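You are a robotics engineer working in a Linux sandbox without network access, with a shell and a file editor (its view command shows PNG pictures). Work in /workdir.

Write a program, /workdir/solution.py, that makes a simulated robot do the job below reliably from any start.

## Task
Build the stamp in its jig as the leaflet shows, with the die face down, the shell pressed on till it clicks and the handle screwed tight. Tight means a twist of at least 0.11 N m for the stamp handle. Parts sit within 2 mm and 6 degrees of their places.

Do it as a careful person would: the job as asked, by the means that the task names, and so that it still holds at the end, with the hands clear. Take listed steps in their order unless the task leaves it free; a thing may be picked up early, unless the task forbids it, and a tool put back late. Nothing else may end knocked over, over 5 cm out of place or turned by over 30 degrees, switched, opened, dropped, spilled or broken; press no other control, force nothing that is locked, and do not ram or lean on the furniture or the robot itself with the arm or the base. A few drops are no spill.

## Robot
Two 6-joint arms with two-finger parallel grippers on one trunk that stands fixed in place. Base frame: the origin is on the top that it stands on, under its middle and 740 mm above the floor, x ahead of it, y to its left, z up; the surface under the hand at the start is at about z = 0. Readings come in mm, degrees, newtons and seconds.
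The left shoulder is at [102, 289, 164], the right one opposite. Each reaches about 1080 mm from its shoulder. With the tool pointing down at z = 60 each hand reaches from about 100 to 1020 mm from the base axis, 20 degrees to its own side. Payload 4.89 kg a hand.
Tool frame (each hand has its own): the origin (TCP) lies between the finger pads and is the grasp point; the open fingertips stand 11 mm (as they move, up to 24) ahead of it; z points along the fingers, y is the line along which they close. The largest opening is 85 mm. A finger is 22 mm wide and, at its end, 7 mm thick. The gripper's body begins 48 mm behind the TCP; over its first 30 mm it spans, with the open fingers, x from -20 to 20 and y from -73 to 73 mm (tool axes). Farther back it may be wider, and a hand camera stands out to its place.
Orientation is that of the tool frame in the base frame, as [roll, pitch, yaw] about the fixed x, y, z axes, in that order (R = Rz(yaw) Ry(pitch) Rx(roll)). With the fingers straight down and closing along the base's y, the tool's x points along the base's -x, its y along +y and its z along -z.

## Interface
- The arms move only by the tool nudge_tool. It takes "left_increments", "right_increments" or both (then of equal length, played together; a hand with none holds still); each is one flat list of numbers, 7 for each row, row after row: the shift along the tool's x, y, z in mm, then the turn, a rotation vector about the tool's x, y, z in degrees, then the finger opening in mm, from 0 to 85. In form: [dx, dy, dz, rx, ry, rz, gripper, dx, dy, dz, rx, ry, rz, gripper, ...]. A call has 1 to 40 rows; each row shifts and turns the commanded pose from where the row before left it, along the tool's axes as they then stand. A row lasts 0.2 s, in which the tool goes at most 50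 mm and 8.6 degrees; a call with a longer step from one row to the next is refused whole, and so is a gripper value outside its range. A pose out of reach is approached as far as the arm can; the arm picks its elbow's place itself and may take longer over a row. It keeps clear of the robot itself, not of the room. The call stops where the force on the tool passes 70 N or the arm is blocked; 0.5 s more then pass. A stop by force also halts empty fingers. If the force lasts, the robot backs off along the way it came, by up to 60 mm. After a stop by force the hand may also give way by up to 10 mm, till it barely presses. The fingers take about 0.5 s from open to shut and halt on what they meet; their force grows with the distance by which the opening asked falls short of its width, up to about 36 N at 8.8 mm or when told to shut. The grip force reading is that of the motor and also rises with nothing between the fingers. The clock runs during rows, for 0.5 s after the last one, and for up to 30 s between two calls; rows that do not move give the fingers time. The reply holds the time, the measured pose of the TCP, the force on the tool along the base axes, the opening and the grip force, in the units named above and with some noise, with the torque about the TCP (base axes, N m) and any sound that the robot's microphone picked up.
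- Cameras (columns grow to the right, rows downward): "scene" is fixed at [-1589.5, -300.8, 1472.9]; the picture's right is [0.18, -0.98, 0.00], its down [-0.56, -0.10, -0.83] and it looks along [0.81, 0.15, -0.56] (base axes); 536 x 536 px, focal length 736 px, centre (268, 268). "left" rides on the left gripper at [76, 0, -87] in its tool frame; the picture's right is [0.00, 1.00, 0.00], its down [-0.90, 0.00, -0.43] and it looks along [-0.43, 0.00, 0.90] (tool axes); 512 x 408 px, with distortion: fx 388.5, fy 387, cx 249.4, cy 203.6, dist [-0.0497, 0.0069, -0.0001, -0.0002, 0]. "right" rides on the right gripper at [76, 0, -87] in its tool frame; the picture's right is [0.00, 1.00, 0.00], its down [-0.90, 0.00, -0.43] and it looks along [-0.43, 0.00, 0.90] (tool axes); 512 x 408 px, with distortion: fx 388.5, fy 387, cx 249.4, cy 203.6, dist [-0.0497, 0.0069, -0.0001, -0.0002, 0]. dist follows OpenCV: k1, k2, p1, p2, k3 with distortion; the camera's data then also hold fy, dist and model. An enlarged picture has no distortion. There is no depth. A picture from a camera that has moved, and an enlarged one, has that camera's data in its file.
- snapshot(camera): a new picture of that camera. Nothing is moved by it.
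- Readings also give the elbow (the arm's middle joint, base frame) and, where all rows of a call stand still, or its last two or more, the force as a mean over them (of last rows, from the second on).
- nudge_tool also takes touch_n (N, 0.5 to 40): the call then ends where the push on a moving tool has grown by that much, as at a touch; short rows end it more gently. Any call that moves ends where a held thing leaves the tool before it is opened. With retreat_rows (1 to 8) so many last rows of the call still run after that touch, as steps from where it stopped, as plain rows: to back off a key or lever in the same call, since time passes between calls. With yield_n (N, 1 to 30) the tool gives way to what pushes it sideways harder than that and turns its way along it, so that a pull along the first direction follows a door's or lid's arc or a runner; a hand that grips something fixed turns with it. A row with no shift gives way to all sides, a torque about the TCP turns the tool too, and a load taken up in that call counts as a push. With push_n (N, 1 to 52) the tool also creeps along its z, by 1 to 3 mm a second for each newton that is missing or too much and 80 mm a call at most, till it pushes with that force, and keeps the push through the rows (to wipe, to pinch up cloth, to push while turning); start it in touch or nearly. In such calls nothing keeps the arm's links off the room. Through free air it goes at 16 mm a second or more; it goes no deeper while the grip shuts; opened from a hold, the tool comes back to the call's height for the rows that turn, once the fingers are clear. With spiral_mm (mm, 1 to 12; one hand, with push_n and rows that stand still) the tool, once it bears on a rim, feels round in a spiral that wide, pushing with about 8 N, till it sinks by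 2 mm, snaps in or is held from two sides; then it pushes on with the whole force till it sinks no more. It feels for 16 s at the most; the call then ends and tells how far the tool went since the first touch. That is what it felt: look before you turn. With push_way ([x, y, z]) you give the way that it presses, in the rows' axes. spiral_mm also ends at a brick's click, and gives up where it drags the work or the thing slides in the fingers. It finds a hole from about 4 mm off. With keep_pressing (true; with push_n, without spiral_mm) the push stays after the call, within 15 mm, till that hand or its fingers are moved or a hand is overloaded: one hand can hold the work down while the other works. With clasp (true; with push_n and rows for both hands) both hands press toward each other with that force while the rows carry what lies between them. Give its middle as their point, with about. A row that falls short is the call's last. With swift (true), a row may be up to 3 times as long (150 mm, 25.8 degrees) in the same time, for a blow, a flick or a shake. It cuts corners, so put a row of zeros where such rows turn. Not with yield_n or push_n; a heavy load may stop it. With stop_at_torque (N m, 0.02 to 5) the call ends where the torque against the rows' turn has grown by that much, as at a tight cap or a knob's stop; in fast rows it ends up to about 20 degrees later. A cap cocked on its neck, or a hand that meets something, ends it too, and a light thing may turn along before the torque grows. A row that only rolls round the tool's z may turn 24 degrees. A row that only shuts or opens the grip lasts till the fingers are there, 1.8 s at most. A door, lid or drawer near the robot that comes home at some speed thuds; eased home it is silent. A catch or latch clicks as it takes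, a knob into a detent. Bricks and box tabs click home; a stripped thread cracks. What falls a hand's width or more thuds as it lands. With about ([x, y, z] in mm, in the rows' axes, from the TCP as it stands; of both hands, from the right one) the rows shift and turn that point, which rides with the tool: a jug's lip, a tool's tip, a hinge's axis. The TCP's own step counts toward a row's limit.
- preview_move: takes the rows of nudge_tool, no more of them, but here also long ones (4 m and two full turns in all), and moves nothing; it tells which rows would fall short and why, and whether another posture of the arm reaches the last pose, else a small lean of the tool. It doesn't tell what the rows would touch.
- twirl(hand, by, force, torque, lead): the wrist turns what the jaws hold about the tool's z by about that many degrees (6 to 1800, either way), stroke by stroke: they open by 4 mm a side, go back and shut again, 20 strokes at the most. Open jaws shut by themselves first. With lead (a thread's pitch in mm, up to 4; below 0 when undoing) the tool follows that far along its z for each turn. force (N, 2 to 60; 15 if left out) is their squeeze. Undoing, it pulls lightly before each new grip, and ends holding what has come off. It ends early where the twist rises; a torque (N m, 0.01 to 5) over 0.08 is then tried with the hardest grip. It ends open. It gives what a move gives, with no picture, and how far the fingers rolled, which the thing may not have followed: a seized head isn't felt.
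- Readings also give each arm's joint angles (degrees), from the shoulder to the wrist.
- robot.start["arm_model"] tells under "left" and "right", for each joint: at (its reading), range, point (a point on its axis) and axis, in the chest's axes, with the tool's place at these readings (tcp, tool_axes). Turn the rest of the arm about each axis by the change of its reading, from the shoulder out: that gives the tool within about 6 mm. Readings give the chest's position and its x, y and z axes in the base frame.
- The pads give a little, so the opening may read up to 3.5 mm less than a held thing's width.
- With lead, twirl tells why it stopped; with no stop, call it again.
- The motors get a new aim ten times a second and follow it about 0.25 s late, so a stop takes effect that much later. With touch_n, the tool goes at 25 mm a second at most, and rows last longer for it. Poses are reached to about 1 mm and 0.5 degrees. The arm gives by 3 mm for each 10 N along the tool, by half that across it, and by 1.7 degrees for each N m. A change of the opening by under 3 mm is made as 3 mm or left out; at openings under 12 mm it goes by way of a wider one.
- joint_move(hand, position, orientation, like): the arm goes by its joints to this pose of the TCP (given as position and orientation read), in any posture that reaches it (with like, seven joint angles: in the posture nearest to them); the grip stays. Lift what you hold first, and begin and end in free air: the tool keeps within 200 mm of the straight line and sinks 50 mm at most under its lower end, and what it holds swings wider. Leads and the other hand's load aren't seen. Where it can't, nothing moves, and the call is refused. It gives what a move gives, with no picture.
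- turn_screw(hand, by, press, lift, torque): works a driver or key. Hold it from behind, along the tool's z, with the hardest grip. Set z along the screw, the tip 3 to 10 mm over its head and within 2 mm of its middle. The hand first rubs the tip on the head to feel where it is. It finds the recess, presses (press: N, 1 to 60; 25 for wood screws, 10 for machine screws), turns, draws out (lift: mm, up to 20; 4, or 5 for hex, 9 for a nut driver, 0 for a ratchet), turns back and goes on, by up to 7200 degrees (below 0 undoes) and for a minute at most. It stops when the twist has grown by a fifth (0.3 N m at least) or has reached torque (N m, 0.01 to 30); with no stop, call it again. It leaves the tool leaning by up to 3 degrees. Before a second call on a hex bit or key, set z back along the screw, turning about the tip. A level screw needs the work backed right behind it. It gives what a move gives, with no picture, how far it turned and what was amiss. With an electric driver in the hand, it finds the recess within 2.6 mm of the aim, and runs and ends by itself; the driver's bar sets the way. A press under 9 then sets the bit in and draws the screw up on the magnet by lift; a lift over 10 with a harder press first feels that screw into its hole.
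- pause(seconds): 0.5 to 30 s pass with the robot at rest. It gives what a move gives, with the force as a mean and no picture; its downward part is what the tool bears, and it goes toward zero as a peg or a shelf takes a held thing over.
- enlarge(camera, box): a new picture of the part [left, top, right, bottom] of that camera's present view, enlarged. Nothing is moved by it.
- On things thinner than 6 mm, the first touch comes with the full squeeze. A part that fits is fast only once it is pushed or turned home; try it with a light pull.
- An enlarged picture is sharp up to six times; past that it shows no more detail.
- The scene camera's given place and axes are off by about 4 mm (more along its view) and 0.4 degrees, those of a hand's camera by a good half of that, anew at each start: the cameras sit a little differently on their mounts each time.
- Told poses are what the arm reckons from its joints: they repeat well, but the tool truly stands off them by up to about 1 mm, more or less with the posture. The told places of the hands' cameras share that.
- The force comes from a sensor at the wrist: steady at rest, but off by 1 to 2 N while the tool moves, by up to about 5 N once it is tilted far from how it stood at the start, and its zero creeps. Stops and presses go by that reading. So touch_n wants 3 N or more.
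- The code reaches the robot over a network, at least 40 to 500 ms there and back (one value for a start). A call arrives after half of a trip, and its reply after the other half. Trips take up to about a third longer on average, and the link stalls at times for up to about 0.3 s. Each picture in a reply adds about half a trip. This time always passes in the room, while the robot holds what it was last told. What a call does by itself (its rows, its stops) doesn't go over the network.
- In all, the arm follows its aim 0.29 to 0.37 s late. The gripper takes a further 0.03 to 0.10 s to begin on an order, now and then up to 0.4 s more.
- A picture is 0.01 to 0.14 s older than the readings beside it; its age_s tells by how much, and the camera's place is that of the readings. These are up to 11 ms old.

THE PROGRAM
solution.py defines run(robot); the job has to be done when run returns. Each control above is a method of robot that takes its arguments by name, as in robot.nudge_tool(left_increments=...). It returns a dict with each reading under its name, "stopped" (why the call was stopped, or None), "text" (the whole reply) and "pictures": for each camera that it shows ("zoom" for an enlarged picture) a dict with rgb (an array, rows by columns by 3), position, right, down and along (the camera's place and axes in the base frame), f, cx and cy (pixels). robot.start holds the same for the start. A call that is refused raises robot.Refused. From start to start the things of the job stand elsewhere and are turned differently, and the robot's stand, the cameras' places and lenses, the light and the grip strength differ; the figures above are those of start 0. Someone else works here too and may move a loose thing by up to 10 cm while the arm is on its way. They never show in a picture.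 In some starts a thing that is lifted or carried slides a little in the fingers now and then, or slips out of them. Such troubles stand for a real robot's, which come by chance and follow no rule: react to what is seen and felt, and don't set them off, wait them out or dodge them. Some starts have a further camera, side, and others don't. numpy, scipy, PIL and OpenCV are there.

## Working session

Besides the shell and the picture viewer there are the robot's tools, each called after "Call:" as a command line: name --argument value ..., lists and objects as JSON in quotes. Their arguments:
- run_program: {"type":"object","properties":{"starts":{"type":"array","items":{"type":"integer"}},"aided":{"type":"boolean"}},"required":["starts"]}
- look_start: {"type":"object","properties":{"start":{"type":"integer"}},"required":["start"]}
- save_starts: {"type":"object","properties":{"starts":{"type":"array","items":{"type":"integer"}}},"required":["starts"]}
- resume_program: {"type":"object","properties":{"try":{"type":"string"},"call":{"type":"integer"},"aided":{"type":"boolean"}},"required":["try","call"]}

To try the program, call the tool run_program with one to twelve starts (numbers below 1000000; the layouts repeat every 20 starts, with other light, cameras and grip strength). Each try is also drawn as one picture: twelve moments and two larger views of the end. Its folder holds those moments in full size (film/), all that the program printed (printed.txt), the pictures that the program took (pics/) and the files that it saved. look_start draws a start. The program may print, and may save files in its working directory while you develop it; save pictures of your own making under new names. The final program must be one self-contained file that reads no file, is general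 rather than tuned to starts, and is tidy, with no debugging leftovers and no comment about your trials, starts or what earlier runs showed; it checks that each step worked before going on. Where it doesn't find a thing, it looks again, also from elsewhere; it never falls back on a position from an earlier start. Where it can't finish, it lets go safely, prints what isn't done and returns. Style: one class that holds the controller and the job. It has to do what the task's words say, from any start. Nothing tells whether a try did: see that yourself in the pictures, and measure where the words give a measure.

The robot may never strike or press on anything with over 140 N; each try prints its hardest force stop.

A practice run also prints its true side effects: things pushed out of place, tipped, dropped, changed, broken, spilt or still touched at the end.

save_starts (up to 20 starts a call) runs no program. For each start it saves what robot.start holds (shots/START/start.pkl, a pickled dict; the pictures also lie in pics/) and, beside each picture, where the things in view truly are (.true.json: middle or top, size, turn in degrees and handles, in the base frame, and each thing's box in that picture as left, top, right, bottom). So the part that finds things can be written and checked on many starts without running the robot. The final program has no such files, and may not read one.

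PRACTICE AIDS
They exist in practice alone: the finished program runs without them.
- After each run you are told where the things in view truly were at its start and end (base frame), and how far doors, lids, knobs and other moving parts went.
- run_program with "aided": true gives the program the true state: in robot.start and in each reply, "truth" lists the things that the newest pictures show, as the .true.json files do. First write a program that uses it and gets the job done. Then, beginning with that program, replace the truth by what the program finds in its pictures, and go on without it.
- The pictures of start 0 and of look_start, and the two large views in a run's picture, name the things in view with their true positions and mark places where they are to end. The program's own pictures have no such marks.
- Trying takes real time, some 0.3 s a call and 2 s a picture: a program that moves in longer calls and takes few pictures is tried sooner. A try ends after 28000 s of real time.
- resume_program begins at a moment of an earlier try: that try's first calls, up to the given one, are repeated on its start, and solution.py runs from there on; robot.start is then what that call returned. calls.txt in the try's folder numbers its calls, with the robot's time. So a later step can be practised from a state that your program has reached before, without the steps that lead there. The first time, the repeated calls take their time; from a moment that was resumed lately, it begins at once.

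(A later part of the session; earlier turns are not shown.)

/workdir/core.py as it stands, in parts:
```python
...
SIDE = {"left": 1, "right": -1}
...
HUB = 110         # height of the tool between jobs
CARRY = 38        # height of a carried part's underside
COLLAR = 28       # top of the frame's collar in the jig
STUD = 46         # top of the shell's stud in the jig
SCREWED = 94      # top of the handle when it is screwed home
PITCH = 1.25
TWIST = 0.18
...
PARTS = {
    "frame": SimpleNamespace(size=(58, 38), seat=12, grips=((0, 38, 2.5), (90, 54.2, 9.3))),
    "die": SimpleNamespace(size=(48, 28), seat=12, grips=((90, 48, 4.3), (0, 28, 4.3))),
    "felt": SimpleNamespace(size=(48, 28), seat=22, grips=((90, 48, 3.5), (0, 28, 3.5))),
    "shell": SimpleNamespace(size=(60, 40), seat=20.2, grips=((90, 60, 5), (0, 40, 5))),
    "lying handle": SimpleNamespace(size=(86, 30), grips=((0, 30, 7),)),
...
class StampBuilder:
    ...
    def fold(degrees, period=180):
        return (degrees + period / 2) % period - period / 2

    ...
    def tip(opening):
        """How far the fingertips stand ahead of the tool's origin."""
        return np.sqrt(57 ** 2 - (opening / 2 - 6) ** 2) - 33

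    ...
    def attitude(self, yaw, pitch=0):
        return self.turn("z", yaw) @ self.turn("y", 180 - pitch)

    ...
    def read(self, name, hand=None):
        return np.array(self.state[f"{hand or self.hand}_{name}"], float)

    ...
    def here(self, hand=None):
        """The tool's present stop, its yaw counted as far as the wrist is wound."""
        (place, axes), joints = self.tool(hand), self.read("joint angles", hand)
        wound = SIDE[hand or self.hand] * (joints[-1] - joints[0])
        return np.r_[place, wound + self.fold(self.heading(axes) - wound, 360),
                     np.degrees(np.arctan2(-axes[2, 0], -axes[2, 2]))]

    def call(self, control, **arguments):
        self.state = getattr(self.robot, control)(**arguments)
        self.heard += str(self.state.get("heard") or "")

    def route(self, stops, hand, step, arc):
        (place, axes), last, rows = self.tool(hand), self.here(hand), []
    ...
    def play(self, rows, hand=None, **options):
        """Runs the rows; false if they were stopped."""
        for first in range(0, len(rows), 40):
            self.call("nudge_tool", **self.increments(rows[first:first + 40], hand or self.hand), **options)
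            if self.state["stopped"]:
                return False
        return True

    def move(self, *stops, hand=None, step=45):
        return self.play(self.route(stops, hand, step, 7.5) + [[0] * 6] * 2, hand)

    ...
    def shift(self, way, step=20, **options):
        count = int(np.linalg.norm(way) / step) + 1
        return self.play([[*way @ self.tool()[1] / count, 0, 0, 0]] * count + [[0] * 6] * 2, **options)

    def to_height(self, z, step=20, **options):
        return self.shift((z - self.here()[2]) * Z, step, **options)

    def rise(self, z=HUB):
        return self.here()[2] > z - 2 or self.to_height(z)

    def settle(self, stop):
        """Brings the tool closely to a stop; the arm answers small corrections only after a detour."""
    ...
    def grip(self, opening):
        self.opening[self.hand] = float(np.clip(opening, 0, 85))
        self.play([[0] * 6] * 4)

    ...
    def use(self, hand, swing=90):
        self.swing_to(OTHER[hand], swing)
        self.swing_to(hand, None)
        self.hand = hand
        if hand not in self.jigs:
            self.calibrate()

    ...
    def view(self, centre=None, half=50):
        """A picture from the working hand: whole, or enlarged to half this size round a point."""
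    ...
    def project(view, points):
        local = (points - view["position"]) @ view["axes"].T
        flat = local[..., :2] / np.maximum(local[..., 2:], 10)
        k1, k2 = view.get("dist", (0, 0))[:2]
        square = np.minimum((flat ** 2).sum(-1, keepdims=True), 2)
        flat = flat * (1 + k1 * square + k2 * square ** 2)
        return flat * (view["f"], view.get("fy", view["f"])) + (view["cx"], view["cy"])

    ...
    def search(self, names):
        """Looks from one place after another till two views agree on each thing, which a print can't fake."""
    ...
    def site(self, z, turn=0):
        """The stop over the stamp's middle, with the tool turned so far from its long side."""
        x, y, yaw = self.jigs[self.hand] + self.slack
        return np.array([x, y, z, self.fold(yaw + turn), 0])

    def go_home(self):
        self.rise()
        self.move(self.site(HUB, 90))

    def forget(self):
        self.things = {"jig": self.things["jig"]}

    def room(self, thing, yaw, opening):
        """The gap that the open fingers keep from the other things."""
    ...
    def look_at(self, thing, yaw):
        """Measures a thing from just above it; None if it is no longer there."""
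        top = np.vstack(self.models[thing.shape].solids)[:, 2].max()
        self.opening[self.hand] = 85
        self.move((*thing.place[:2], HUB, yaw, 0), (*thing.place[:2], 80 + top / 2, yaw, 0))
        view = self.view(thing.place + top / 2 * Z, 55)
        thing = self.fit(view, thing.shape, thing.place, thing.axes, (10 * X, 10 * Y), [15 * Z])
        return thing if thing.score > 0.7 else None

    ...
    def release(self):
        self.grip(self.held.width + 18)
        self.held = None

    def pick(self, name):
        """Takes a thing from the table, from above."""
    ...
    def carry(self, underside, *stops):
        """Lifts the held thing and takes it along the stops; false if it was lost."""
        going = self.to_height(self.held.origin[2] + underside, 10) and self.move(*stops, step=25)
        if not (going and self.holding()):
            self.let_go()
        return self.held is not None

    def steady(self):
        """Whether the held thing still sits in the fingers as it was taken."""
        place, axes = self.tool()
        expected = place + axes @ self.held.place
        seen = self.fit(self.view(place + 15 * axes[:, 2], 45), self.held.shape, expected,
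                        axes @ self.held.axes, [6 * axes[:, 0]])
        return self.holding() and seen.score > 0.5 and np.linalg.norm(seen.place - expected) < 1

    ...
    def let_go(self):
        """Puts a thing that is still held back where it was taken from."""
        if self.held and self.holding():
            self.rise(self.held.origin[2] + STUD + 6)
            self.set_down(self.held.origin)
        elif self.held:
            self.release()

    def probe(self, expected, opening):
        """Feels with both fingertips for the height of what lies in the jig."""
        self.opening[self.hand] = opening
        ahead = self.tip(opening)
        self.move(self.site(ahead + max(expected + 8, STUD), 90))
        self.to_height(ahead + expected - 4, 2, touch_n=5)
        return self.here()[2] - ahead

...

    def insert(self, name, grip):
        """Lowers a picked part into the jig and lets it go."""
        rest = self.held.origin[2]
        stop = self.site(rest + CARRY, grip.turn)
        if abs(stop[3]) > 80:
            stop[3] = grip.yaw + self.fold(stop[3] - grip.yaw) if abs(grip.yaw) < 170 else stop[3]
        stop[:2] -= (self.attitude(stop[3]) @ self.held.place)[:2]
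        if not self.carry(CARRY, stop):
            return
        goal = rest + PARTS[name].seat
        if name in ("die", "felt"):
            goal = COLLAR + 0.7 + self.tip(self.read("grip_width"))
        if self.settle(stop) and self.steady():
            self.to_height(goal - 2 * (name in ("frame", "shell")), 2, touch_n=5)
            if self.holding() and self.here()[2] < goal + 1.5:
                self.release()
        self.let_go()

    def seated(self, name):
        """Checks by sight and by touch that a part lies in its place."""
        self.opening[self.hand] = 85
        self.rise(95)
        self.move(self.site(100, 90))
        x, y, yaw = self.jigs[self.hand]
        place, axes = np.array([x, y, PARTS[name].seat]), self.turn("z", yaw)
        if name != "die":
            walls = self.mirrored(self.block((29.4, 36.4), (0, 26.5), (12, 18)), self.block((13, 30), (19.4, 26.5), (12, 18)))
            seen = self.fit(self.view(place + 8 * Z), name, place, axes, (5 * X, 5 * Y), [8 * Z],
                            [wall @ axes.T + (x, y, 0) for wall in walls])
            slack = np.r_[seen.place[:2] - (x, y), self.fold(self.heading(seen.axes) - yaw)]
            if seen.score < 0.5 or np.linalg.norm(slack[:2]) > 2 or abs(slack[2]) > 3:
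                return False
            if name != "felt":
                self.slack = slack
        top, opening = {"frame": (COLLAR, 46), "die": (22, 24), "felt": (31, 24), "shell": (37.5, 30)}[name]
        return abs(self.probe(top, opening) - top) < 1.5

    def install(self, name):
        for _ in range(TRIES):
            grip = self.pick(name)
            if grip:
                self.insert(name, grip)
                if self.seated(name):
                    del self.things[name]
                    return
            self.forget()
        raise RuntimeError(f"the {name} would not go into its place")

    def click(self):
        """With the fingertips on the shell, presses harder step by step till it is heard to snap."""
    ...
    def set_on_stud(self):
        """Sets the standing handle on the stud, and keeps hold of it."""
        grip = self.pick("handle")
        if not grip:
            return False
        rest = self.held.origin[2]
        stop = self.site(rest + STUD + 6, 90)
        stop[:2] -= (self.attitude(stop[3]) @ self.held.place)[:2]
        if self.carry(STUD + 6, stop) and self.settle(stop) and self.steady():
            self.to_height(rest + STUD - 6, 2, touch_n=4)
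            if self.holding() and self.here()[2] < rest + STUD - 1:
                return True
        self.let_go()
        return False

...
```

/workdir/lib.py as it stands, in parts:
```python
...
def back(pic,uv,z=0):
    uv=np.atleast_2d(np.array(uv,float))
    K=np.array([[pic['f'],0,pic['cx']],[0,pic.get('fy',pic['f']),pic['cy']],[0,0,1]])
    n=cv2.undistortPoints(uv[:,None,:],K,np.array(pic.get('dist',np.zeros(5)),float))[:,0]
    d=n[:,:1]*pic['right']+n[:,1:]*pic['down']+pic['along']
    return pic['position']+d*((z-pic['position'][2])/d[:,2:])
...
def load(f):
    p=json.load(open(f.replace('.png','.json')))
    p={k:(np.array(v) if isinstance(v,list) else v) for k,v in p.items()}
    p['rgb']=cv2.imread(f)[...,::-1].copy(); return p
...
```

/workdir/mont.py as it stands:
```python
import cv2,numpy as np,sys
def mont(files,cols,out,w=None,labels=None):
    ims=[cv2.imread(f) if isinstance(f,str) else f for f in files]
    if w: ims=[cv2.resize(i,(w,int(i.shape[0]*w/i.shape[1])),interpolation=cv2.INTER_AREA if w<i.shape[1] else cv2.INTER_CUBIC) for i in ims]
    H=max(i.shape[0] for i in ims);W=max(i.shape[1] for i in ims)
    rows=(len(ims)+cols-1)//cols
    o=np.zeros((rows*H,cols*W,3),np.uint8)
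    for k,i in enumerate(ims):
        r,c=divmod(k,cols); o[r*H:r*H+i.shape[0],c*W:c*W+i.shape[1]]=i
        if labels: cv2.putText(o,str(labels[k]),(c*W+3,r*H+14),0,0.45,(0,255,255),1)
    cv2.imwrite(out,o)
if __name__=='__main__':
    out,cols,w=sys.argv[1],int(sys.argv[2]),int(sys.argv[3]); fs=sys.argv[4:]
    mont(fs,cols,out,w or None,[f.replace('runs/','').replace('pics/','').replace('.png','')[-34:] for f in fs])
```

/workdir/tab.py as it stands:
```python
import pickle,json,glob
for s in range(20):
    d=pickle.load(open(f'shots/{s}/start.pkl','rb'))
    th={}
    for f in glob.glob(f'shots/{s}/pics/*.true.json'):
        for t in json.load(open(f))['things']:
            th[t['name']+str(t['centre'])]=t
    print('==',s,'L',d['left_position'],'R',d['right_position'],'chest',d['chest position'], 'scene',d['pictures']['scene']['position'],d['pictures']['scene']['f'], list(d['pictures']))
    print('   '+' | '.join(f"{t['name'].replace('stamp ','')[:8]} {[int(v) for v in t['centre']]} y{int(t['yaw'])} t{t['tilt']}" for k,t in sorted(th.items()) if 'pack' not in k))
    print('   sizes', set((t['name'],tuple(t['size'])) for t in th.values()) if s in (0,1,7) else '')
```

View /tmp/m.png

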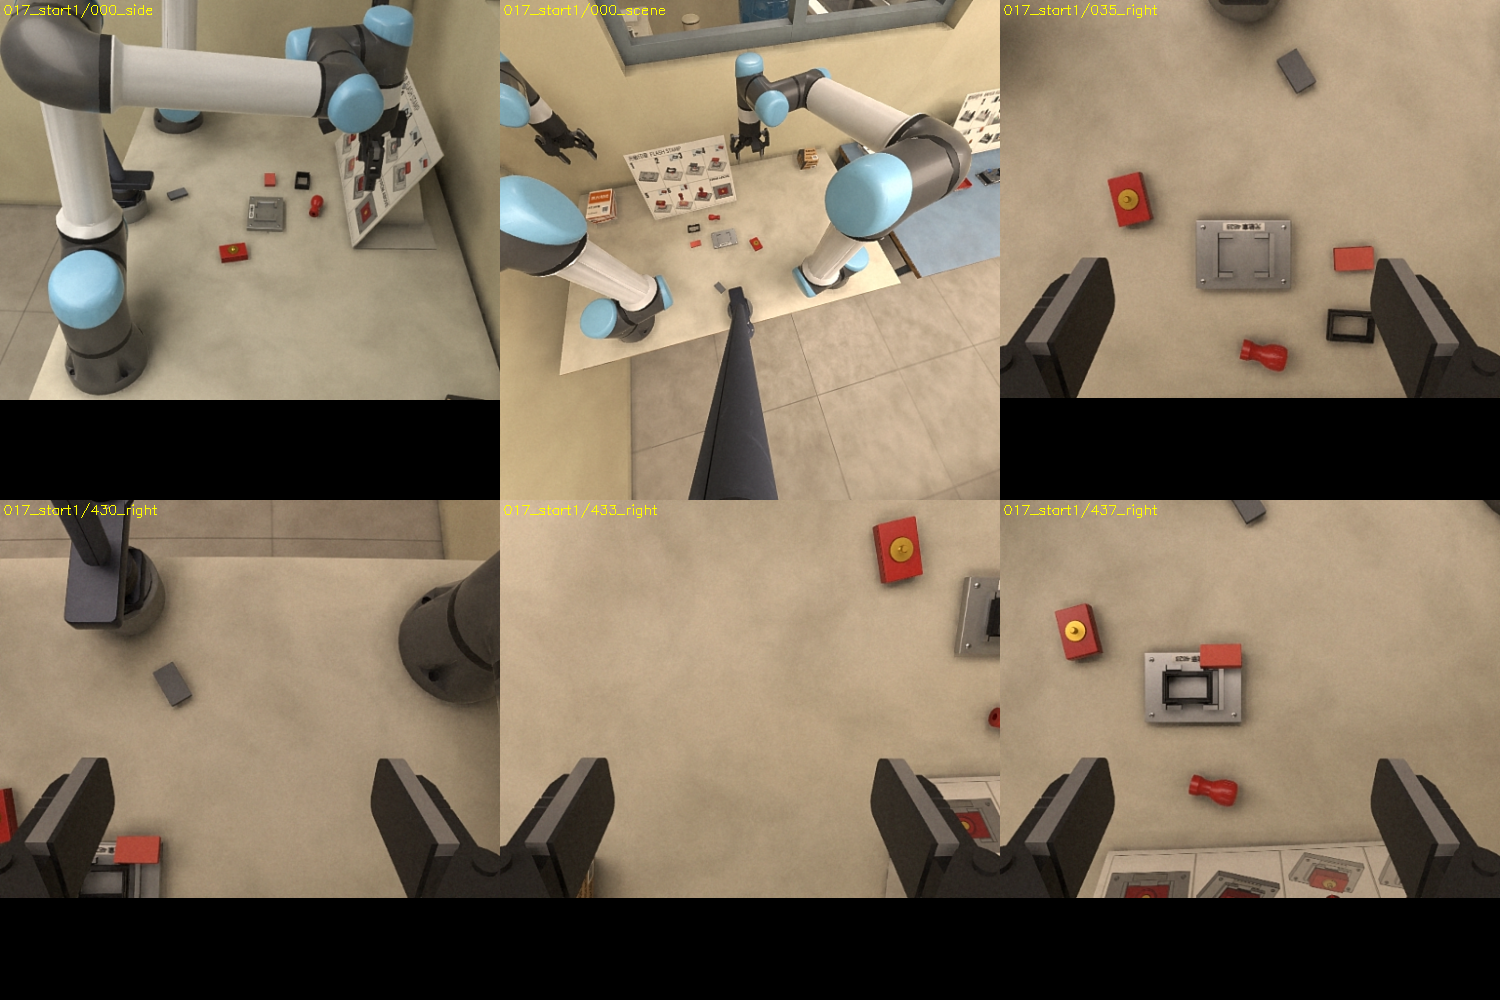

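```bash
cd /workdir && python3 -c "
import pickle
v,s,a,k,t=pickle.load(open('runs/017_start1/fit395.pkl','rb'))
for x in t.values(): print(x)
print(v['rgb'].shape, v['f'], v.keys())
"; nproc; free -g | head -2
```

```text
{'name': 'stamp frame', 'centre': [340.0, -5.0, 23.0], 'size': [58.0, 38.0, 16.0], 'yaw': -90.0, 'tilt': 6, 'foot_top_z': [12.0, 34.0]}
{'name': 'stamp die', 'centre': [113.0, 64.0, 5.0], 'size': [48.0, 28.0, 10.0], 'yaw': -149.0, 'tilt': 0, 'foot_top_z': [0.0, 10.0]}
{'name': 'ink felt', 'centre': [304.0, 34.0, 19.0], 'size': [48.0, 28.0, 9.0], 'yaw': -89.0, 'tilt': 21, 'foot_top_z': [10.0, 29.0]}
{'name': 'stamp shell', 'centre': [273.0, -138.0, 14.0], 'size': [60.0, 40.0, 27.0], 'yaw': -166.0, 'tilt': 0, 'foot_top_z': [0.0, 27.0]}
{'name': 'stamp handle', 'centre': [463.0, 25.0, 14.0], 'size': [30.0, 30.0, 56.0], 'yaw': -35.0, 'tilt': 85, 'foot_top_z': [-6.0, 34.0]}
{'name': 'leaflet', 'centre': [630.0, 107.0, 133.0], 'size': [420.0, 193.0, 265.0], 'yaw': -88.0, 'tilt': 0, 'foot_top_z': [0.0, 265.0]}
{'name': 'pack of photo paper', 'centre': [660.0, 560.0, 13.0], 'size': [110.0, 160.0, 26.0], 'yaw': -86.0, 'tilt': 0, 'foot_top_z': [0.0, 26.0]}
(410, 512, 3) 683.2 dict_keys(['position', 'right', 'down', 'along', 'f', 'cx', 'cy', 'age_s', 'rgb', 'axes', 'tool', 'opening'])
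2
               total        used        free      shared  buff/cache   available
Mem:               3           0           3           0           0           3
```

```bash
cd /workdir && python3 -c "
import pickle,glob
for f in sorted(glob.glob('runs/017_start1/fit*.pkl'))[:12]:
    v,s,a,k,t=pickle.load(open(f,'rb'))
    print(f[-7:],s,[(n[-5:],x['centre'],x['yaw'],x['tilt']) for n,x in t.items() if n in('stamp frame','stamp die')])
"; python3 mont.py /tmp/m.png 3 500 runs/017_start1/fit060.jpg runs/017_start1/pics/101_right.png runs/017_start1/fit105.jpg runs/017_start1/fit128.jpg runs/017_start1/fit136.jpg runs/017_start1/film/03*.png
```

```text
045.pkl frame [('frame', [431.0, 134.0, 8.0], -94.0, 0), ('p die', [114.0, 65.0, 5.0], -149.0, 0)]
055.pkl frame [('frame', [340.0, 0.0, 46.0], -90.0, 0), ('p die', [114.0, 65.0, 5.0], -149.0, 0)]
060.pkl frame [('frame', [340.0, 0.0, 20.0], -90.0, 0), ('p die', [114.0, 65.0, 5.0], -149.0, 0)]
067.pkl die [('frame', [340.0, 1.0, 20.0], -90.0, 0), ('p die', [114.0, 65.0, 5.0], -149.0, 0)]
098.pkl die [('frame', [340.0, -4.0, 23.0], -89.0, 6), ('p die', [113.0, 64.0, 5.0], -149.0, 0)]
105.pkl die [('frame', [340.0, -4.0, 23.0], -89.0, 6), ('p die', [340.0, 0.0, 44.0], -90.0, 1)]
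119.pkl felt [('frame', [340.0, -4.0, 23.0], -89.0, 6), ('p die', [113.0, 64.0, 5.0], -149.0, 0)]
128.pkl felt [('frame', [340.0, -4.0, 23.0], -89.0, 6), ('p die', [113.0, 64.0, 5.0], -149.0, 0)]
136.pkl felt [('frame', [340.0, -4.0, 23.0], -90.0, 6), ('p die', [113.0, 64.0, 5.0], -149.0, 0)]
158.pkl felt [('frame', [340.0, -4.0, 23.0], -90.0, 6), ('p die', [113.0, 64.0, 5.0], -149.0, 0)]
171.pkl felt [('frame', [340.0, -4.0, 23.0], -90.0, 6), ('p die', [113.0, 64.0, 5.0], -149.0, 0)]
179.pkl felt [('frame', [340.0, -4.0, 23.0], -90.0, 6), ('p die', [113.0, 64.0, 5.0], -149.0, 0)]
```

View /tmp/m.png

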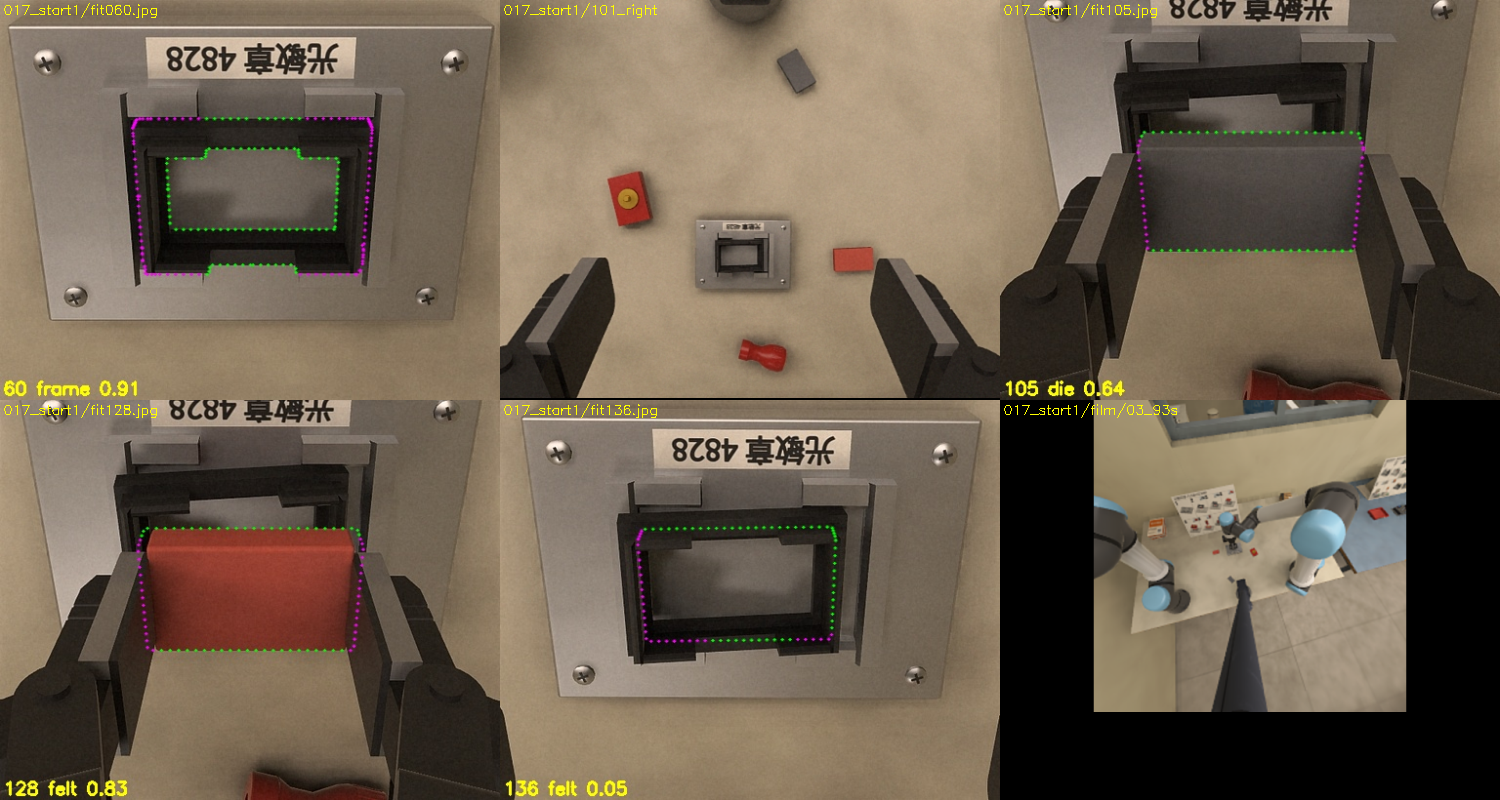

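```bash
cd /workdir && diff runs/017_start1/solution.py sol_017.py | head; grep -n -A6 "def search" runs/017_start1/solution.py; sed -n 72,82p runs/017_start1/calls.txt; grep -n -A14 "seated(die) t=130" runs/017_start1/log.txt | cut -c1-170
```

```text
351:    def search(self, names):
352-        """Looks from one place after another till two views agree on each thing, which a print can't fake."""
353-        sightings = []
354-        self.rise()
355-        self.grip(85)
356-        for x, y, z, pitch in SURVEY:
357-            missing = [name for name in names if name not in self.things]
72 130.1 s nudge_tool
73 131.7 s nudge_tool
74 134.5 s nudge_tool
75 135.9 s nudge_tool
76 140.1 s nudge_tool
77 142.1 s nudge_tool
78 144.1 s nudge_tool
79 144.2 s preview_move
80 146.6 s nudge_tool
81 146.7 s snapshot
82 149.9 s preview_move
75:  seated(die) t=130.1 #72
76-    probe(22,24) t=134.5 #74
77-    <probe -> 18.32 @[339.7,0,42,-0.1,0.2] w=23.5
78-  <seated -> False @[339.7,0,42,-0.1,0.2] w=23.5
79-  pick(die) t=140.1 #76
80-    search([die,felt,shell,handle]) t=140.1 #76
81-      fit <shape=die place=[112.81,63.89,0] score=0.98 seen=1 yaw=30.54> from [114,63,0] true [113.0, 64.0, 5.0] y-149.0 t0 #81
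82-      fit <shape=felt place=[345.76,136.08,0] score=0.99 seen=0.83 yaw=92.81> from [345,135,0] true [346.0, 136.0, 5.0] y-87.0 t0 #81
83-      fit <shape=shell place=[272.33,-139.53,0] score=0.94 seen=1 yaw=13.88> from [273,-141,0] true [273.0, -138.0, 14.0] y-166.0 t0 #81
84-      fit <shape=lying handle place=[465.45,38.86,0] score=0.92 seen=1 yaw=77.27> from [468,39,0] true [463.0, 25.0, 14.0] y-35.0 t85 #81
85-      fit <shape=die place=[112.44,63.33,0] score=0.98 seen=1 yaw=30.99> from [111,63,0] true [113.0, 64.0, 5.0] y-149.0 t0 #84
86-      fit <shape=felt place=[345.66,135.64,0] score=0.98 seen=1 yaw=92.68> from [345,135,0] true [346.0, 136.0, 5.0] y-87.0 t0 #84
87-      fit <shape=shell place=[272.43,-138.58,0] score=0.96 seen=1 yaw=13.87> from [273,-138,0] true [273.0, -138.0, 14.0] y-166.0 t0 #87
88-      fit <shape=lying handle place=[465.57,37.84,0] score=0.85 seen=0.57 yaw=76.8> from [465,30,0] true [463.0, 25.0, 14.0] y-35.0 t85 #90
89-      fit <shape=lying handle place=[465.17,38.36,0] score=0.91 seen=1 yaw=77.67> from [468,39,0] true [463.0, 25.0, 14.0] y-35.0 t85 #93
```

```bash
cd /workdir && cp core.py core_017.py && python3 - <<'EOF'
import re
s = open('core.py').read()

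def sub(old, new, count=1):
    global s
    assert s.count(old) >= 1, old
    s = s.replace(old, new, count)

def method(name, new):
    """replace a whole method"""
    global s
    m = re.search(r'(    @staticmethod\n)?    def %s\(.*?(?=\n\n    (?:def |@static|# )|\n\n\ndef )' % name, s, re.S)
    assert m, name
    s = s[:m.start()] + new.strip('\n') + s[m.end():] if new else s[:m.start()] + s[m.end() + 2:]

method('steady', '')
method('forget', '''
    def forget(self):
        self.things = {name: thing for name, thing in self.things.items() if name not in self.todo}
''')
method('insert', '''
    def insert(self, name, grip):
        """Lowers a picked part into the jig and lets it go; where it jams, it is put back."""
        rest = self.held.origin[2]
        stop = self.site(rest + CARRY, grip.turn)
        if abs(stop[3]) > 80:
            stop[3] = np.copysign(180, grip.yaw) * (stop[3] * grip.yaw < 0) + stop[3]
        stop[:2] -= (self.attitude(stop[3]) @ self.held.place)[:2]
        if self.carry(CARRY, stop) and self.settle(stop):
            if name in ("die", "felt"):
                goal, spare = COLLAR + 0.7 + self.tip(self.read("grip_width")), 1.5
            else:
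                goal, spare = rest + PARTS[name].seat - 2, 5.5
            self.to_height(goal, 2, touch_n=5)
            if self.here()[2] < goal + spare:
                self.release()
        self.let_go()
''')
sub('''        self.opening[self.hand] = 85
        self.rise(95)
''', '''        self.rise(95)
        self.opening[self.hand] = 85
''')
sub('"die": (22, 24), "felt": (31, 24)', '"die": (22, 16), "felt": (31, 24)')
sub('self.to_height(ahead + expected - 4, 2, touch_n=5)', 'self.to_height(ahead + expected - 3, 2, touch_n=5)')
sub(' and self.settle(stop) and self.steady():\n            self.to_height(rest + STUD - 6', ' and self.settle(stop):\n            self.to_height(rest + STUD - 6')
method('screw', '''
    def tighten(self):
        """Turns the handle on in small steps till the wrist feels the twist; false if it turns freely."""
        self.grip(44)
        idle = np.mean([self.call("pause", seconds=0.5)[f"{self.hand}_ft_torque"][2] for _ in range(3)])
        self.grip(18)
        for _ in range(24):
            self.play([[0, 0, 0, 0, 0, 2]] + [[0] * 6] * 3)
            if self.read("ft_torque")[2] - idle > TWIST:
                return True
        return False

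    def screw(self):
        self.shift(-2 * Z, 1)
        tight = False
        for _ in range(5):
            self.call("twirl", hand=self.hand, by=1800, force=15, torque=TWIST, lead=PITCH)
            tight = self.state["stopped"] and self.tighten()
            if tight:
                break
        self.release()
        self.rise(SCREWED + 40)
        if not tight or abs(self.probe(SCREWED, 4) - SCREWED) > 1.5:
            raise RuntimeError("the handle did not screw down tight")
''')
sub('''        self.heard += str(self.state.get("heard") or "")
''', '''        self.heard += str(self.state.get("heard") or "")
        return self.state
''')
sub('''                    del self.things[name]
                    return
''', '''                    x, y, yaw = self.jigs[self.hand]
                    self.things[name] = SimpleNamespace(shape=name, place=np.array([x, y, PARTS[name].seat]),
                                                        axes=self.turn("z", yaw))
                    return
''')
open('core.py', 'w').write(s)
EOF
cat > edit.py <<'EOF'
import re
class Src:
    def __init__(self, path='core.py'): self.path = path; self.s = open(path).read()
    def sub(self, old, new, count=1):
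        assert self.s.count(old) >= 1, old
        self.s = self.s.replace(old, new, count)
    def span(self, name):
        m = re.search(r'(    @staticmethod\n)?    def %s\(.*?(?=\n\n    (?:def |@static|# )|\n\n\ndef )' % name, self.s, re.S)
        assert m, name
        return m
    def method(self, name, new):
        m = self.span(name); s = self.s
        self.s = s[:m.start()] + new.strip('\n') + s[m.end():] if new else s[:m.start()] + s[m.end() + 2:]
    def after(self, name, new):
        m = self.span(name); s = self.s
        self.s = s[:m.end()] + '\n\n' + new.strip('\n') + s[m.end():]
    def save(self): open(self.path, 'w').write(self.s)
EOF
cat > drop1.py <<'EOF'


# ---------------- drop experiment with truth-based rescue ----------------
def _exp():
    import pickle, time
    S = StampBuilder
    truth = {}
    NAME = {'frame': 'stamp frame', 'die': 'stamp die', 'felt': 'ink felt', 'shell': 'stamp shell', 'handle': 'stamp handle'}
    class Link:
        def __init__(s, robot): s.r = robot; s.start = robot.start; s.Refused = robot.Refused
        def __getattr__(s, k):
            f = getattr(s.r, k)
            def g(**a):
                r = f(**a)
                for t in r.get('truth', []): truth[t['name']] = t
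                return r
            return g
    data = []
    def around(b, centre):
        views = []
        b.rise(); b.opening[b.hand] = 85
        for yaw in (-115, -60, 0, 60, 115):
            b.move((*(centre[:2] + 60 * b.attitude(yaw)[:2, 0]), 130, yaw, 0))
            views.append(b.view())
        return views
    def drops(b, name, rng, n):
        for k in range(n):
            if not b.pick(name): b.forget(); continue
            origin = b.held.origin.copy(); rest = origin[2]; shape = b.held.shape
            up = STUD + 6 if name == 'handle' else CARRY
            site = b.site(rest + up, 90 if name != 'frame' else 0)
            if rng.random() < 0.25: off = rng.normal(0, [2.5, 2.5, 0, 3, 0])
            else: off = rng.uniform(-1, 1, 5) * (55, 68, 0, 35, 0)
            if not b.carry(up, site + off): b.forget(); continue
            b.grip(b.held.width + 6); b.held = None
            views = around(b, b.site(0))
            t = truth[NAME[name]]
            print('DROP', name, off.round(0), '->', np.round(np.array(t['centre']) - b.site(0)[:3], 0), t['yaw'], 'tilt', t['tilt'], 'frame', truth['stamp frame']['centre'], truth['stamp frame']['tilt'])
            data.append(dict(name=name, views=views, truth=dict(truth), things=dict(b.things), todo=list(b.todo), jig=b.jigs[b.hand], centre=b.site(0)))
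            pickle.dump(data, open('drops.pkl', 'wb'))
            c = np.array(t['centre'])
            if name in ('die', 'felt', 'frame', 'shell') and np.linalg.norm(c[:2] - b.site(0)[:2]) < 2 and t['tilt'] < 3 and c[2] < PARTS[name].seat + t['size'][2] / 2 + 1.5:
                return True
            if name == 'handle': return
            size = t['size']; ok = False
            for turn, w in ((0, size[1]), (90, size[0]), (0, size[1])):
                t = truth[NAME[name]]; c = np.array(t['centre'])
                yaw = b.fold(t['yaw'] + turn)
                b.opening[b.hand] = w + 12
                low = max(c[2] - size[2] / 2 + 2, 2) + b.tip(w)
                b.move((*c[:2], HUB, yaw, 0), (*c[:2], low + 30, yaw, 0))
                if not b.to_height(low, 3, touch_n=4): b.shift(2.5 * Z)
                b.grip(w - 10)
                got = b.read('grip_width')
                if w - 7 < got < w + 6:
                    z = b.here()[2]
                    b.to_height(z + 40, 10); b.move(np.r_[origin[:2], z + 40, yaw, 0], step=25)
                    b.to_height(15, 2, touch_n=4); b.grip(w + 18); b.rise(); b.view()
                    t = truth[NAME[name]]
                    print('   rescue', turn, got, t['centre'], t['tilt'])
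                    if np.linalg.norm(np.array(t['centre'][:2]) - origin[:2]) < 30: ok = True; break
                else:
                    b.grip(w + 12); b.rise(); b.view(); print('   miss', turn, got)
            if not ok or t['tilt'] > 45: raise RuntimeError('lost')
            b.things[name] = SimpleNamespace(shape=shape, place=np.array([*t['centre'][:2], 0.]), axes=b.turn('z', t['yaw']))
    def run(robot):
        b = S(Link(robot)); rng = np.random.default_rng(int(abs(robot.start['left_position'][0] * 977 + robot.start['pictures']['left']['rgb'].sum()) % 1e6))
        try:
            for hand in SIDE: b.move((*b.here(hand)[:2], 400, 0, 0), hand=hand)
            b.use('right')
            for name, n in (('frame', 2), ('die', 4), ('felt', 2), ('shell', 2)):
                if drops(b, name, rng, n):
                    x, y, yaw = b.jigs[b.hand]
                    b.things[name] = SimpleNamespace(shape=name, place=np.array([x, y, PARTS[name].seat]), axes=b.turn("z", yaw)); b.seated(name)
                else: b.install(name)
                if name == 'shell': b.click()
                b.todo.remove(name)
            drops(b, 'handle', rng, 1)
        except RuntimeError as e: print('END', e)
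    return run
run = _exp()
EOF
cat core.py drop1.py > solution.py; python3 -c "import solution"; python3 tab.py 2>/dev/null | head -30
```

```text
== 0 L [569.7, 443.2, 299.9] R [558.3, -56.6, 276.3] chest [-0.1, -0.0, 164.0] scene [-1589.5  -300.8  1472.9] 736.3 ['scene', 'right', 'left']
   ink felt [212, 164, 5] y-149 t0 | leaflet [571, 75, 133] y-87 t0 | die [400, 161, 5] y-108 t0 | frame [397, 38, 8] y-32 t0 | handle [164, 83, 14] y84 t85 | shell [213, -141, 14] y-159 t0
   sizes {('stamp handle', (30.0, 30.0, 56.0)), ('stamp frame', (58.0, 38.0, 16.0)), ('stamp shell', (60.0, 40.0, 27.0)), ('ink felt', (48.0, 28.0, 9.0)), ('leaflet', (420.0, 193.0, 265.0)), ('stamp die', (48.0, 28.0, 10.0)), ('pack of photo paper', (110.0, 160.0, 26.0))}
== 1 L [614.3, 430.3, 330.4] R [532.4, -176.4, 278.7] chest [-0.1, -0.2, 164.0] scene [-102.   -14.6  839.7] 211.9 ['scene', 'right', 'left', 'side']
   ink felt [346, 136, 5] y-87 t0 | leaflet [630, 107, 133] y-88 t0 | die [114, 65, 5] y-149 t0 | frame [431, 134, 8] y-94 t0 | handle [463, 25, 14] y-35 t85 | shell [273, -138, 14] y-166 t0
   sizes {('stamp handle', (30.0, 30.0, 56.0)), ('stamp frame', (58.0, 38.0, 16.0)), ('stamp shell', (60.0, 40.0, 27.0)), ('ink felt', (48.0, 28.0, 9.0)), ('leaflet', (420.0, 193.0, 265.0)), ('stamp die', (48.0, 28.0, 10.0)), ('pack of photo paper', (110.0, 160.0, 26.0))}
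== 2 L [524.2, 199.8, 258.6] R [664.4, -317.8, 277.0] chest [0.0, 0.1, 164.1] scene [-100.     4.5  840. ] 215.0 ['scene', 'right', 'left', 'side']
   box of l [700, -550, 31] y-97 t0 | ink felt [295, 175, 5] y61 t0 | leaflet [635, -72, 133] y-86 t0 | die [219, 137, 5] y-94 t0 | frame [364, -183, 8] y-37 t0 | handle [223, -155, 14] y115 t85 | shell [206, 12, 14] y-12 t0
   sizes 
== 3 L [474.9, 1.0, 267.9] R [557.7, -510.1, 305.3] chest [-0.1, 0.1, 164.1] scene [-101.7   -7.4  837.1] 205.8 ['scene', 'right', 'left']
   box of l [600, -600, 31] y-97 t0 | ink felt [354, -150, 5] y-32 t0 | leaflet [544, -32, 133] y-88 t0 | die [274, 231, 5] y75 t0 | frame [211, -190, 8] y18 t0 | handle [72, -261, 14] y-84 t85 | shell [45, -110, 14] y-151 t0
   sizes 
== 4 L [519.0, 212.7, 290.7] R [520.7, -208.5, 336.9] chest [-0.1, -0.1, 164.1] scene [-93.7   2.9 845.6] 203.7 ['scene', 'right', 'left', 'side']
   ink felt [202, 210, 5] y-12 t0 | leaflet [626, 32, 133] y-86 t0 | die [418, -46, 5] y-133 t0 | frame [230, 94, 8] y131 t0 | handle [322, -245, 14] y172 t85 | shell [222, -88, 14] y-59 t0
   sizes 
== 5 L [502.6, 249.6, 325.0] R [540.9, -150.9, 272.9] chest [0.2, 0.1, 164.1] scene [-102.7    4.7  837.9] 253.4 ['scene', 'right', 'left', 'side']
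   ink felt [336, 142, 5] y155 t0 | leaflet [607, -75, 133] y-95 t0 | die [174, 46, 5] y-138 t0 | frame [128, 130, 8] y-45 t0 | handle [325, -167, 14] y134 t85 | shell [146, -47, 14] y97 t0
   sizes 
== 6 L [534.9, 167.8, 280.4] R [623.9, -406.6, 265.8] chest [0.1, 0.0, 163.9] scene [-3216.    -24.4   714.2] 277.8 ['scene', 'right', 'left', 'side']
   box of l [650, -550, 31] y-97 t0 | ink felt [131, 84, 5] y-154 t0 | leaflet [592, -63, 133] y-99 t0 | die [377, 198, 5] y-58 t0 | frame [270, -147, 8] y179 t0 | handle [381, -222, 14] y33 t85 | shell [392, -59, 14] y-168 t0
   sizes 
== 7 L [518.2, 475.9, 329.9] R [558.2, -57.9, 348.8] chest [-0.1, 0.0, 164.1] scene [-95.   10.9 845.1] 276.5 ['scene', 'right', 'left', 'side']
   ink felt [437, 344, 5] y114 t0 | leaflet [633, 218, 133] y-80 t0 | die [313, 197, 5] y-15 t0 | frame [293, -92, 8] y-22 t0 | handle [362, -110, 14] y170 t85 | shell [404, 208, 14] y-130 t0
   sizes {('stamp handle', (30.0, 30.0, 56.0)), ('stamp frame', (58.0, 38.0, 16.0)), ('stamp shell', (60.0, 40.0, 27.0)), ('ink felt', (48.0, 28.0, 9.0)), ('leaflet', (420.0, 193.0, 265.0)), ('stamp die', (48.0, 28.0, 10.0)), ('pack of photo paper', (110.0, 160.0, 26.0))}
== 8 L [597.2, 290.1, 291.1] R [597.9, -246.7, 317.5] chest [0.1, 0.0, 164.1] scene [-2706.8  -274.7  1125.9] 284.2 ['scene', 'right', 'left', 'side']
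   ink felt [326, 143, 5] y154 t0 | leaflet [638, -168, 133] y-90 t0 | die [382, 69, 5] y-30 t0 | frame [287, 76, 8] y-22 t0 | handle [262, -160, 14] y-12 t85 | shell [466, 17, 14] y171 t0
   sizes 
== 9 L [489.3, 273.9, 304.6] R [547.2, -266.8, 278.9] chest [-0.0, 0.2, 164.0] scene [-2455.    146.9  1379.6] 224.9 ['scene', 'right', 'left', 'side']
   box of l [700, -550, 31] y-97 t0 | ink felt [467, 110, 5] y-78 t0 | leaflet [648, 33, 133] y-90 t0 | die [185, 45, 5] y167 t0 | frame [337, 129, 8] y-83 t0 | handle [235, -47, 14] y-82 t85 | shell [370, -154, 14] y-42 t0
   sizes 
```

Call:
run_program --starts '[2,4,5,6]' --aided true

```text
start 2: the program ran to its end; ended at 833 s after 432 calls; force stops 0; side effects: none; picture: runs/020_start2/film.png
truly, at the start (base frame, mm): stamp frame middle [364.0, -183.0, 8.0], turned -37.0 degrees; stamp die middle [219.0, 137.0, 5.0], turned -94.0 degrees; ink felt middle [295.0, 175.0, 5.0], turned 61.0 degrees; stamp shell middle [206.0, 12.0, 14.0], turned -12.0 degrees; stamp handle middle [223.0, -155.0, 14.0], turned 115.0 degrees; leaflet middle [635.0, -72.0, 133.0], turned -86.0 degrees; box of label rolls middle [700.0, -550.0, 31.0], turned -97.0 degrees; pack of photo paper middle [662.0, 557.0, 39.0], turned -93.0 degrees
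truly, at the end (base frame, mm): stamp frame middle [395.0, 211.0, 8.0], turned 143.0 degrees; stamp die middle [340.0, 0.0, 17.0], turned -90.0 degrees; ink felt middle [340.0, 1.0, 26.0], turned 90.0 degrees; stamp shell middle [207.0, 14.0, 14.0], turned -101.0 degrees; stamp handle middle [223.0, -155.0, 14.0], turned 115.0 degrees; leaflet middle [635.0, -72.0, 133.0], turned -86.0 degrees
DROP frame [ 7.  7. -0. 32.  0.] -> [ 6.  7. 26.] -57.0 tilt 0 frame [347.0, 8.0, 26.0] 0
   rescue 0 38.0 [365.0, -183.0, 8.0] 0
DROP frame [-2. -1.  0. -4.  0.] -> [-1. -4. 23.] -90.0 tilt 6 frame [340.0, -3.0, 23.0] 6
   rescue 0 38.0 [366.0, -183.0, 8.0] 0
DROP die [-4. 56.  0. -2. -0.] -> [ 3. 64. 14.] -125.0 tilt 23 frame [340.0, 1.0, 20.0] 0
   rescue 0 28.8 [218.0, 136.0, 5.0] 0
DROP die [ 31. -31.   0.   5.  -0.] -> [ 28. -30.  22.] -94.0 tilt 32 frame [340.0, 0.0, 20.0] 0
   miss 0 18.4
   rescue 90 48.0 [215.0, 135.0, 5.0] 0
DROP die [ 4.  1.  0. -4.  0.] -> [ 1. -1. 29.] -95.0 tilt 12 frame [340.0, 0.0, 20.0] 0
   rescue 0 28.4 [216.0, 138.0, 5.0] 0
DROP die [-3.  0.  0. -1.  0.] -> [-1.  2. 34.] -91.0 tilt 6 frame [348.0, -4.0, 24.0] 8
   rescue 0 28.8 [216.0, 140.0, 5.0] 0
DROP felt [-34.  40.  -0.  10.   0.] -> [-51.  37.  13.] 96.0 tilt 31 frame [395.0, 211.0, 8.0] 180
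   miss 0 17.6
   rescue 90 44.0 [300.0, 175.0, 5.0] 0
DROP felt [-14.  37.  -0.  10.   0.] -> [-16.  37.  22.] 99.0 tilt 16 frame [395.0, 211.0, 8.0] 180
   rescue 0 25.6 [301.0, 175.0, 5.0] 0
DROP shell [ 13. -57.  -0.  15.   0.] -> [ 61. -72.  14.] -101.0 tilt 180 frame [395.0, 211.0, 8.0] 180
   rescue 0 39.6 [207.0, 14.0, 14.0] 180
END lost

start 4: the program ran to its end; ended at 632 s after 333 calls; force stops 0; side effects: none; picture: runs/020_start4/film.png
truly, at the start (base frame, mm): stamp frame middle [230.0, 94.0, 8.0], turned 131.0 degrees; stamp die middle [418.0, -46.0, 5.0], turned -133.0 degrees; ink felt middle [202.0, 210.0, 5.0], turned -12.0 degrees; stamp shell middle [222.0, -88.0, 14.0], turned -59.0 degrees; stamp handle middle [322.0, -245.0, 14.0], turned 172.0 degrees; leaflet middle [626.0, 32.0, 133.0], turned -86.0 degrees
truly, at the end (base frame, mm): stamp frame middle [411.0, -36.0, 8.0], turned -90.0 degrees; stamp die middle [411.0, -36.0, 5.0], turned -90.0 degrees; ink felt middle [202.0, 210.0, 5.0], turned -12.0 degrees; stamp shell middle [222.0, -88.0, 14.0], turned -59.0 degrees; stamp handle middle [322.0, -245.0, 14.0], turned 172.0 degrees; leaflet middle [626.0, 32.0, 133.0], turned -86.0 degrees
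DROP frame [ 53. -29.  -0. -26.   0.] -> [ 64. -32.  14.] -105.0 tilt 15 frame [404.0, 18.0, 14.0] 15
   miss 0 27.7
   rescue 90 58.0 [246.0, 88.0, 8.0] 0
DROP frame [-4. -0.  0. -3.  0.] -> [ 1. -4. 26.] -79.0 tilt 0 frame [341.0, 46.0, 26.0] 0
   rescue 0 38.1 [247.0, 89.0, 8.0] 0
DROP die [ 2. -2.  0. -1.  0.] -> [ 1. -2. 30.] -92.0 tilt 0 frame [341.0, 50.0, 20.0] 0
   rescue 0 28.0 [418.0, -46.0, 5.0] 0
DROP die [-6.  6.  0. -3.  0.] -> [-1.  3. 32.] -99.0 tilt 49 frame [341.0, 50.0, 20.0] 0
   miss 0 17.9
   rescue 90 52.9 [410.0, -38.0, 5.0] 0
DROP die [ 0. -2.  0. -1.  0.] -> [-1. -2. 23.] -90.0 tilt 14 frame [340.0, 50.0, 20.0] 0
   rescue 0 33.9 [411.0, -36.0, 5.0] 0
END the die is nowhere to be seen

start 5: the program ran to its end; ended at 502 s after 236 calls; force stops 0; side effects: none; picture: runs/020_start5/film.png
truly, at the start (base frame, mm): stamp frame middle [128.0, 130.0, 8.0], turned -45.0 degrees; stamp die middle [174.0, 46.0, 5.0], turned -138.0 degrees; ink felt middle [336.0, 142.0, 5.0], turned 155.0 degrees; stamp shell middle [146.0, -47.0, 14.0], turned 97.0 degrees; stamp handle middle [325.0, -167.0, 14.0], turned 134.0 degrees; leaflet middle [607.0, -75.0, 133.0], turned -95.0 degrees; pack of photo paper middle [612.0, 557.0, 39.0], turned -93.0 degrees
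truly, at the end (base frame, mm): stamp frame middle [174.0, 47.0, 8.0], turned -90.0 degrees; stamp die middle [174.0, 47.0, 5.0], turned -90.0 degrees; ink felt middle [336.0, 142.0, 5.0], turned 155.0 degrees; stamp shell middle [146.0, -47.0, 14.0], turned 97.0 degrees; stamp handle middle [325.0, -167.0, 14.0], turned 134.0 degrees; leaflet middle [607.0, -75.0, 133.0], turned -95.0 degrees
DROP frame [41.  6.  0. 25. -0.] -> [61. 14. 14.] -97.0 tilt 18 frame [351.0, 14.0, 14.0] 18
   rescue 0 32.3 [361.0, 17.0, 8.0] 0
   rescue 90 58.1 [90.0, 219.0, 8.0] 0
DROP die [-2. -3.  0. -4.  0.] -> [-1. -1. 23.] -89.0 tilt 14 frame [291.0, 0.0, 20.0] 0
   miss 0 34.1
   rescue 90 53.9 [174.0, 47.0, 5.0] 0
END the die is nowhere to be seen

start 6: the program ran to its end; ended at 355 s after 157 calls; force stops 0; side effects: fs frame is still touched; picture: runs/020_start6/film.png
truly, at the start (base frame, mm): stamp frame middle [270.0, -147.0, 8.0], turned 179.0 degrees; stamp die middle [377.0, 198.0, 5.0], turned -58.0 degrees; ink felt middle [131.0, 84.0, 5.0], turned -154.0 degrees; stamp shell middle [392.0, -59.0, 14.0], turned -168.0 degrees; stamp handle middle [381.0, -222.0, 14.0], turned 33.0 degrees; box of label rolls middle [650.0, -550.0, 31.0], turned -97.0 degrees; leaflet middle [592.0, -63.0, 133.0], turned -99.0 degrees
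truly, at the end (base frame, mm): stamp frame middle [157.0, -638.0, 665.0], turned -88.0 degrees; stamp die middle [377.0, 198.0, 5.0], turned -58.0 degrees; ink felt middle [131.0, 84.0, 5.0], turned -154.0 degrees; stamp shell middle [392.0, -59.0, 14.0], turned -168.0 degrees; stamp handle middle [381.0, -222.0, 14.0], turned 33.0 degrees; leaflet middle [592.0, -63.0, 133.0], turned -99.0 degrees
DROP frame [-35. -64.  -0.   5.  -0.] -> [-42. -70.  16.] -79.0 tilt 14 frame [249.0, -70.0, 16.0] 14
   rescue 0 37.9 [254.0, -150.0, 95.0] 14
END the frame is nowhere to be seen
```

```bash
cd /workdir && cat > dd.py <<'EOF'
import pickle, glob, numpy as np, cv2, sys
import core
from mont import mont
def load(pattern='runs/020_*'):
    out = []
    for f in sorted(glob.glob(pattern + '/drops.pkl')):
        for k, d in enumerate(pickle.load(open(f, 'rb'))):
            d['id'] = f.split('/')[1] + f':{k}'; out.append(d)
    return out
if __name__ == '__main__':
    D = load(); ims = []; labs = []
    for d in D:
        for v in (d['views'][1], d['views'][4]):
            c = core.StampBuilder.project(v, np.r_[d['centre'][:2], 15.]).astype(int)
            ims.append(v['rgb'][max(c[1]-130,0):c[1]+130, c[0]-150:c[0]+150, ::-1].copy()); labs.append(d['id'][4:] + ' ' + d['name'])
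    mont(ims, 6, '/tmp/m.png', 300, labs); print(len(D))
EOF
python3 dd.py
```

```text
17
```

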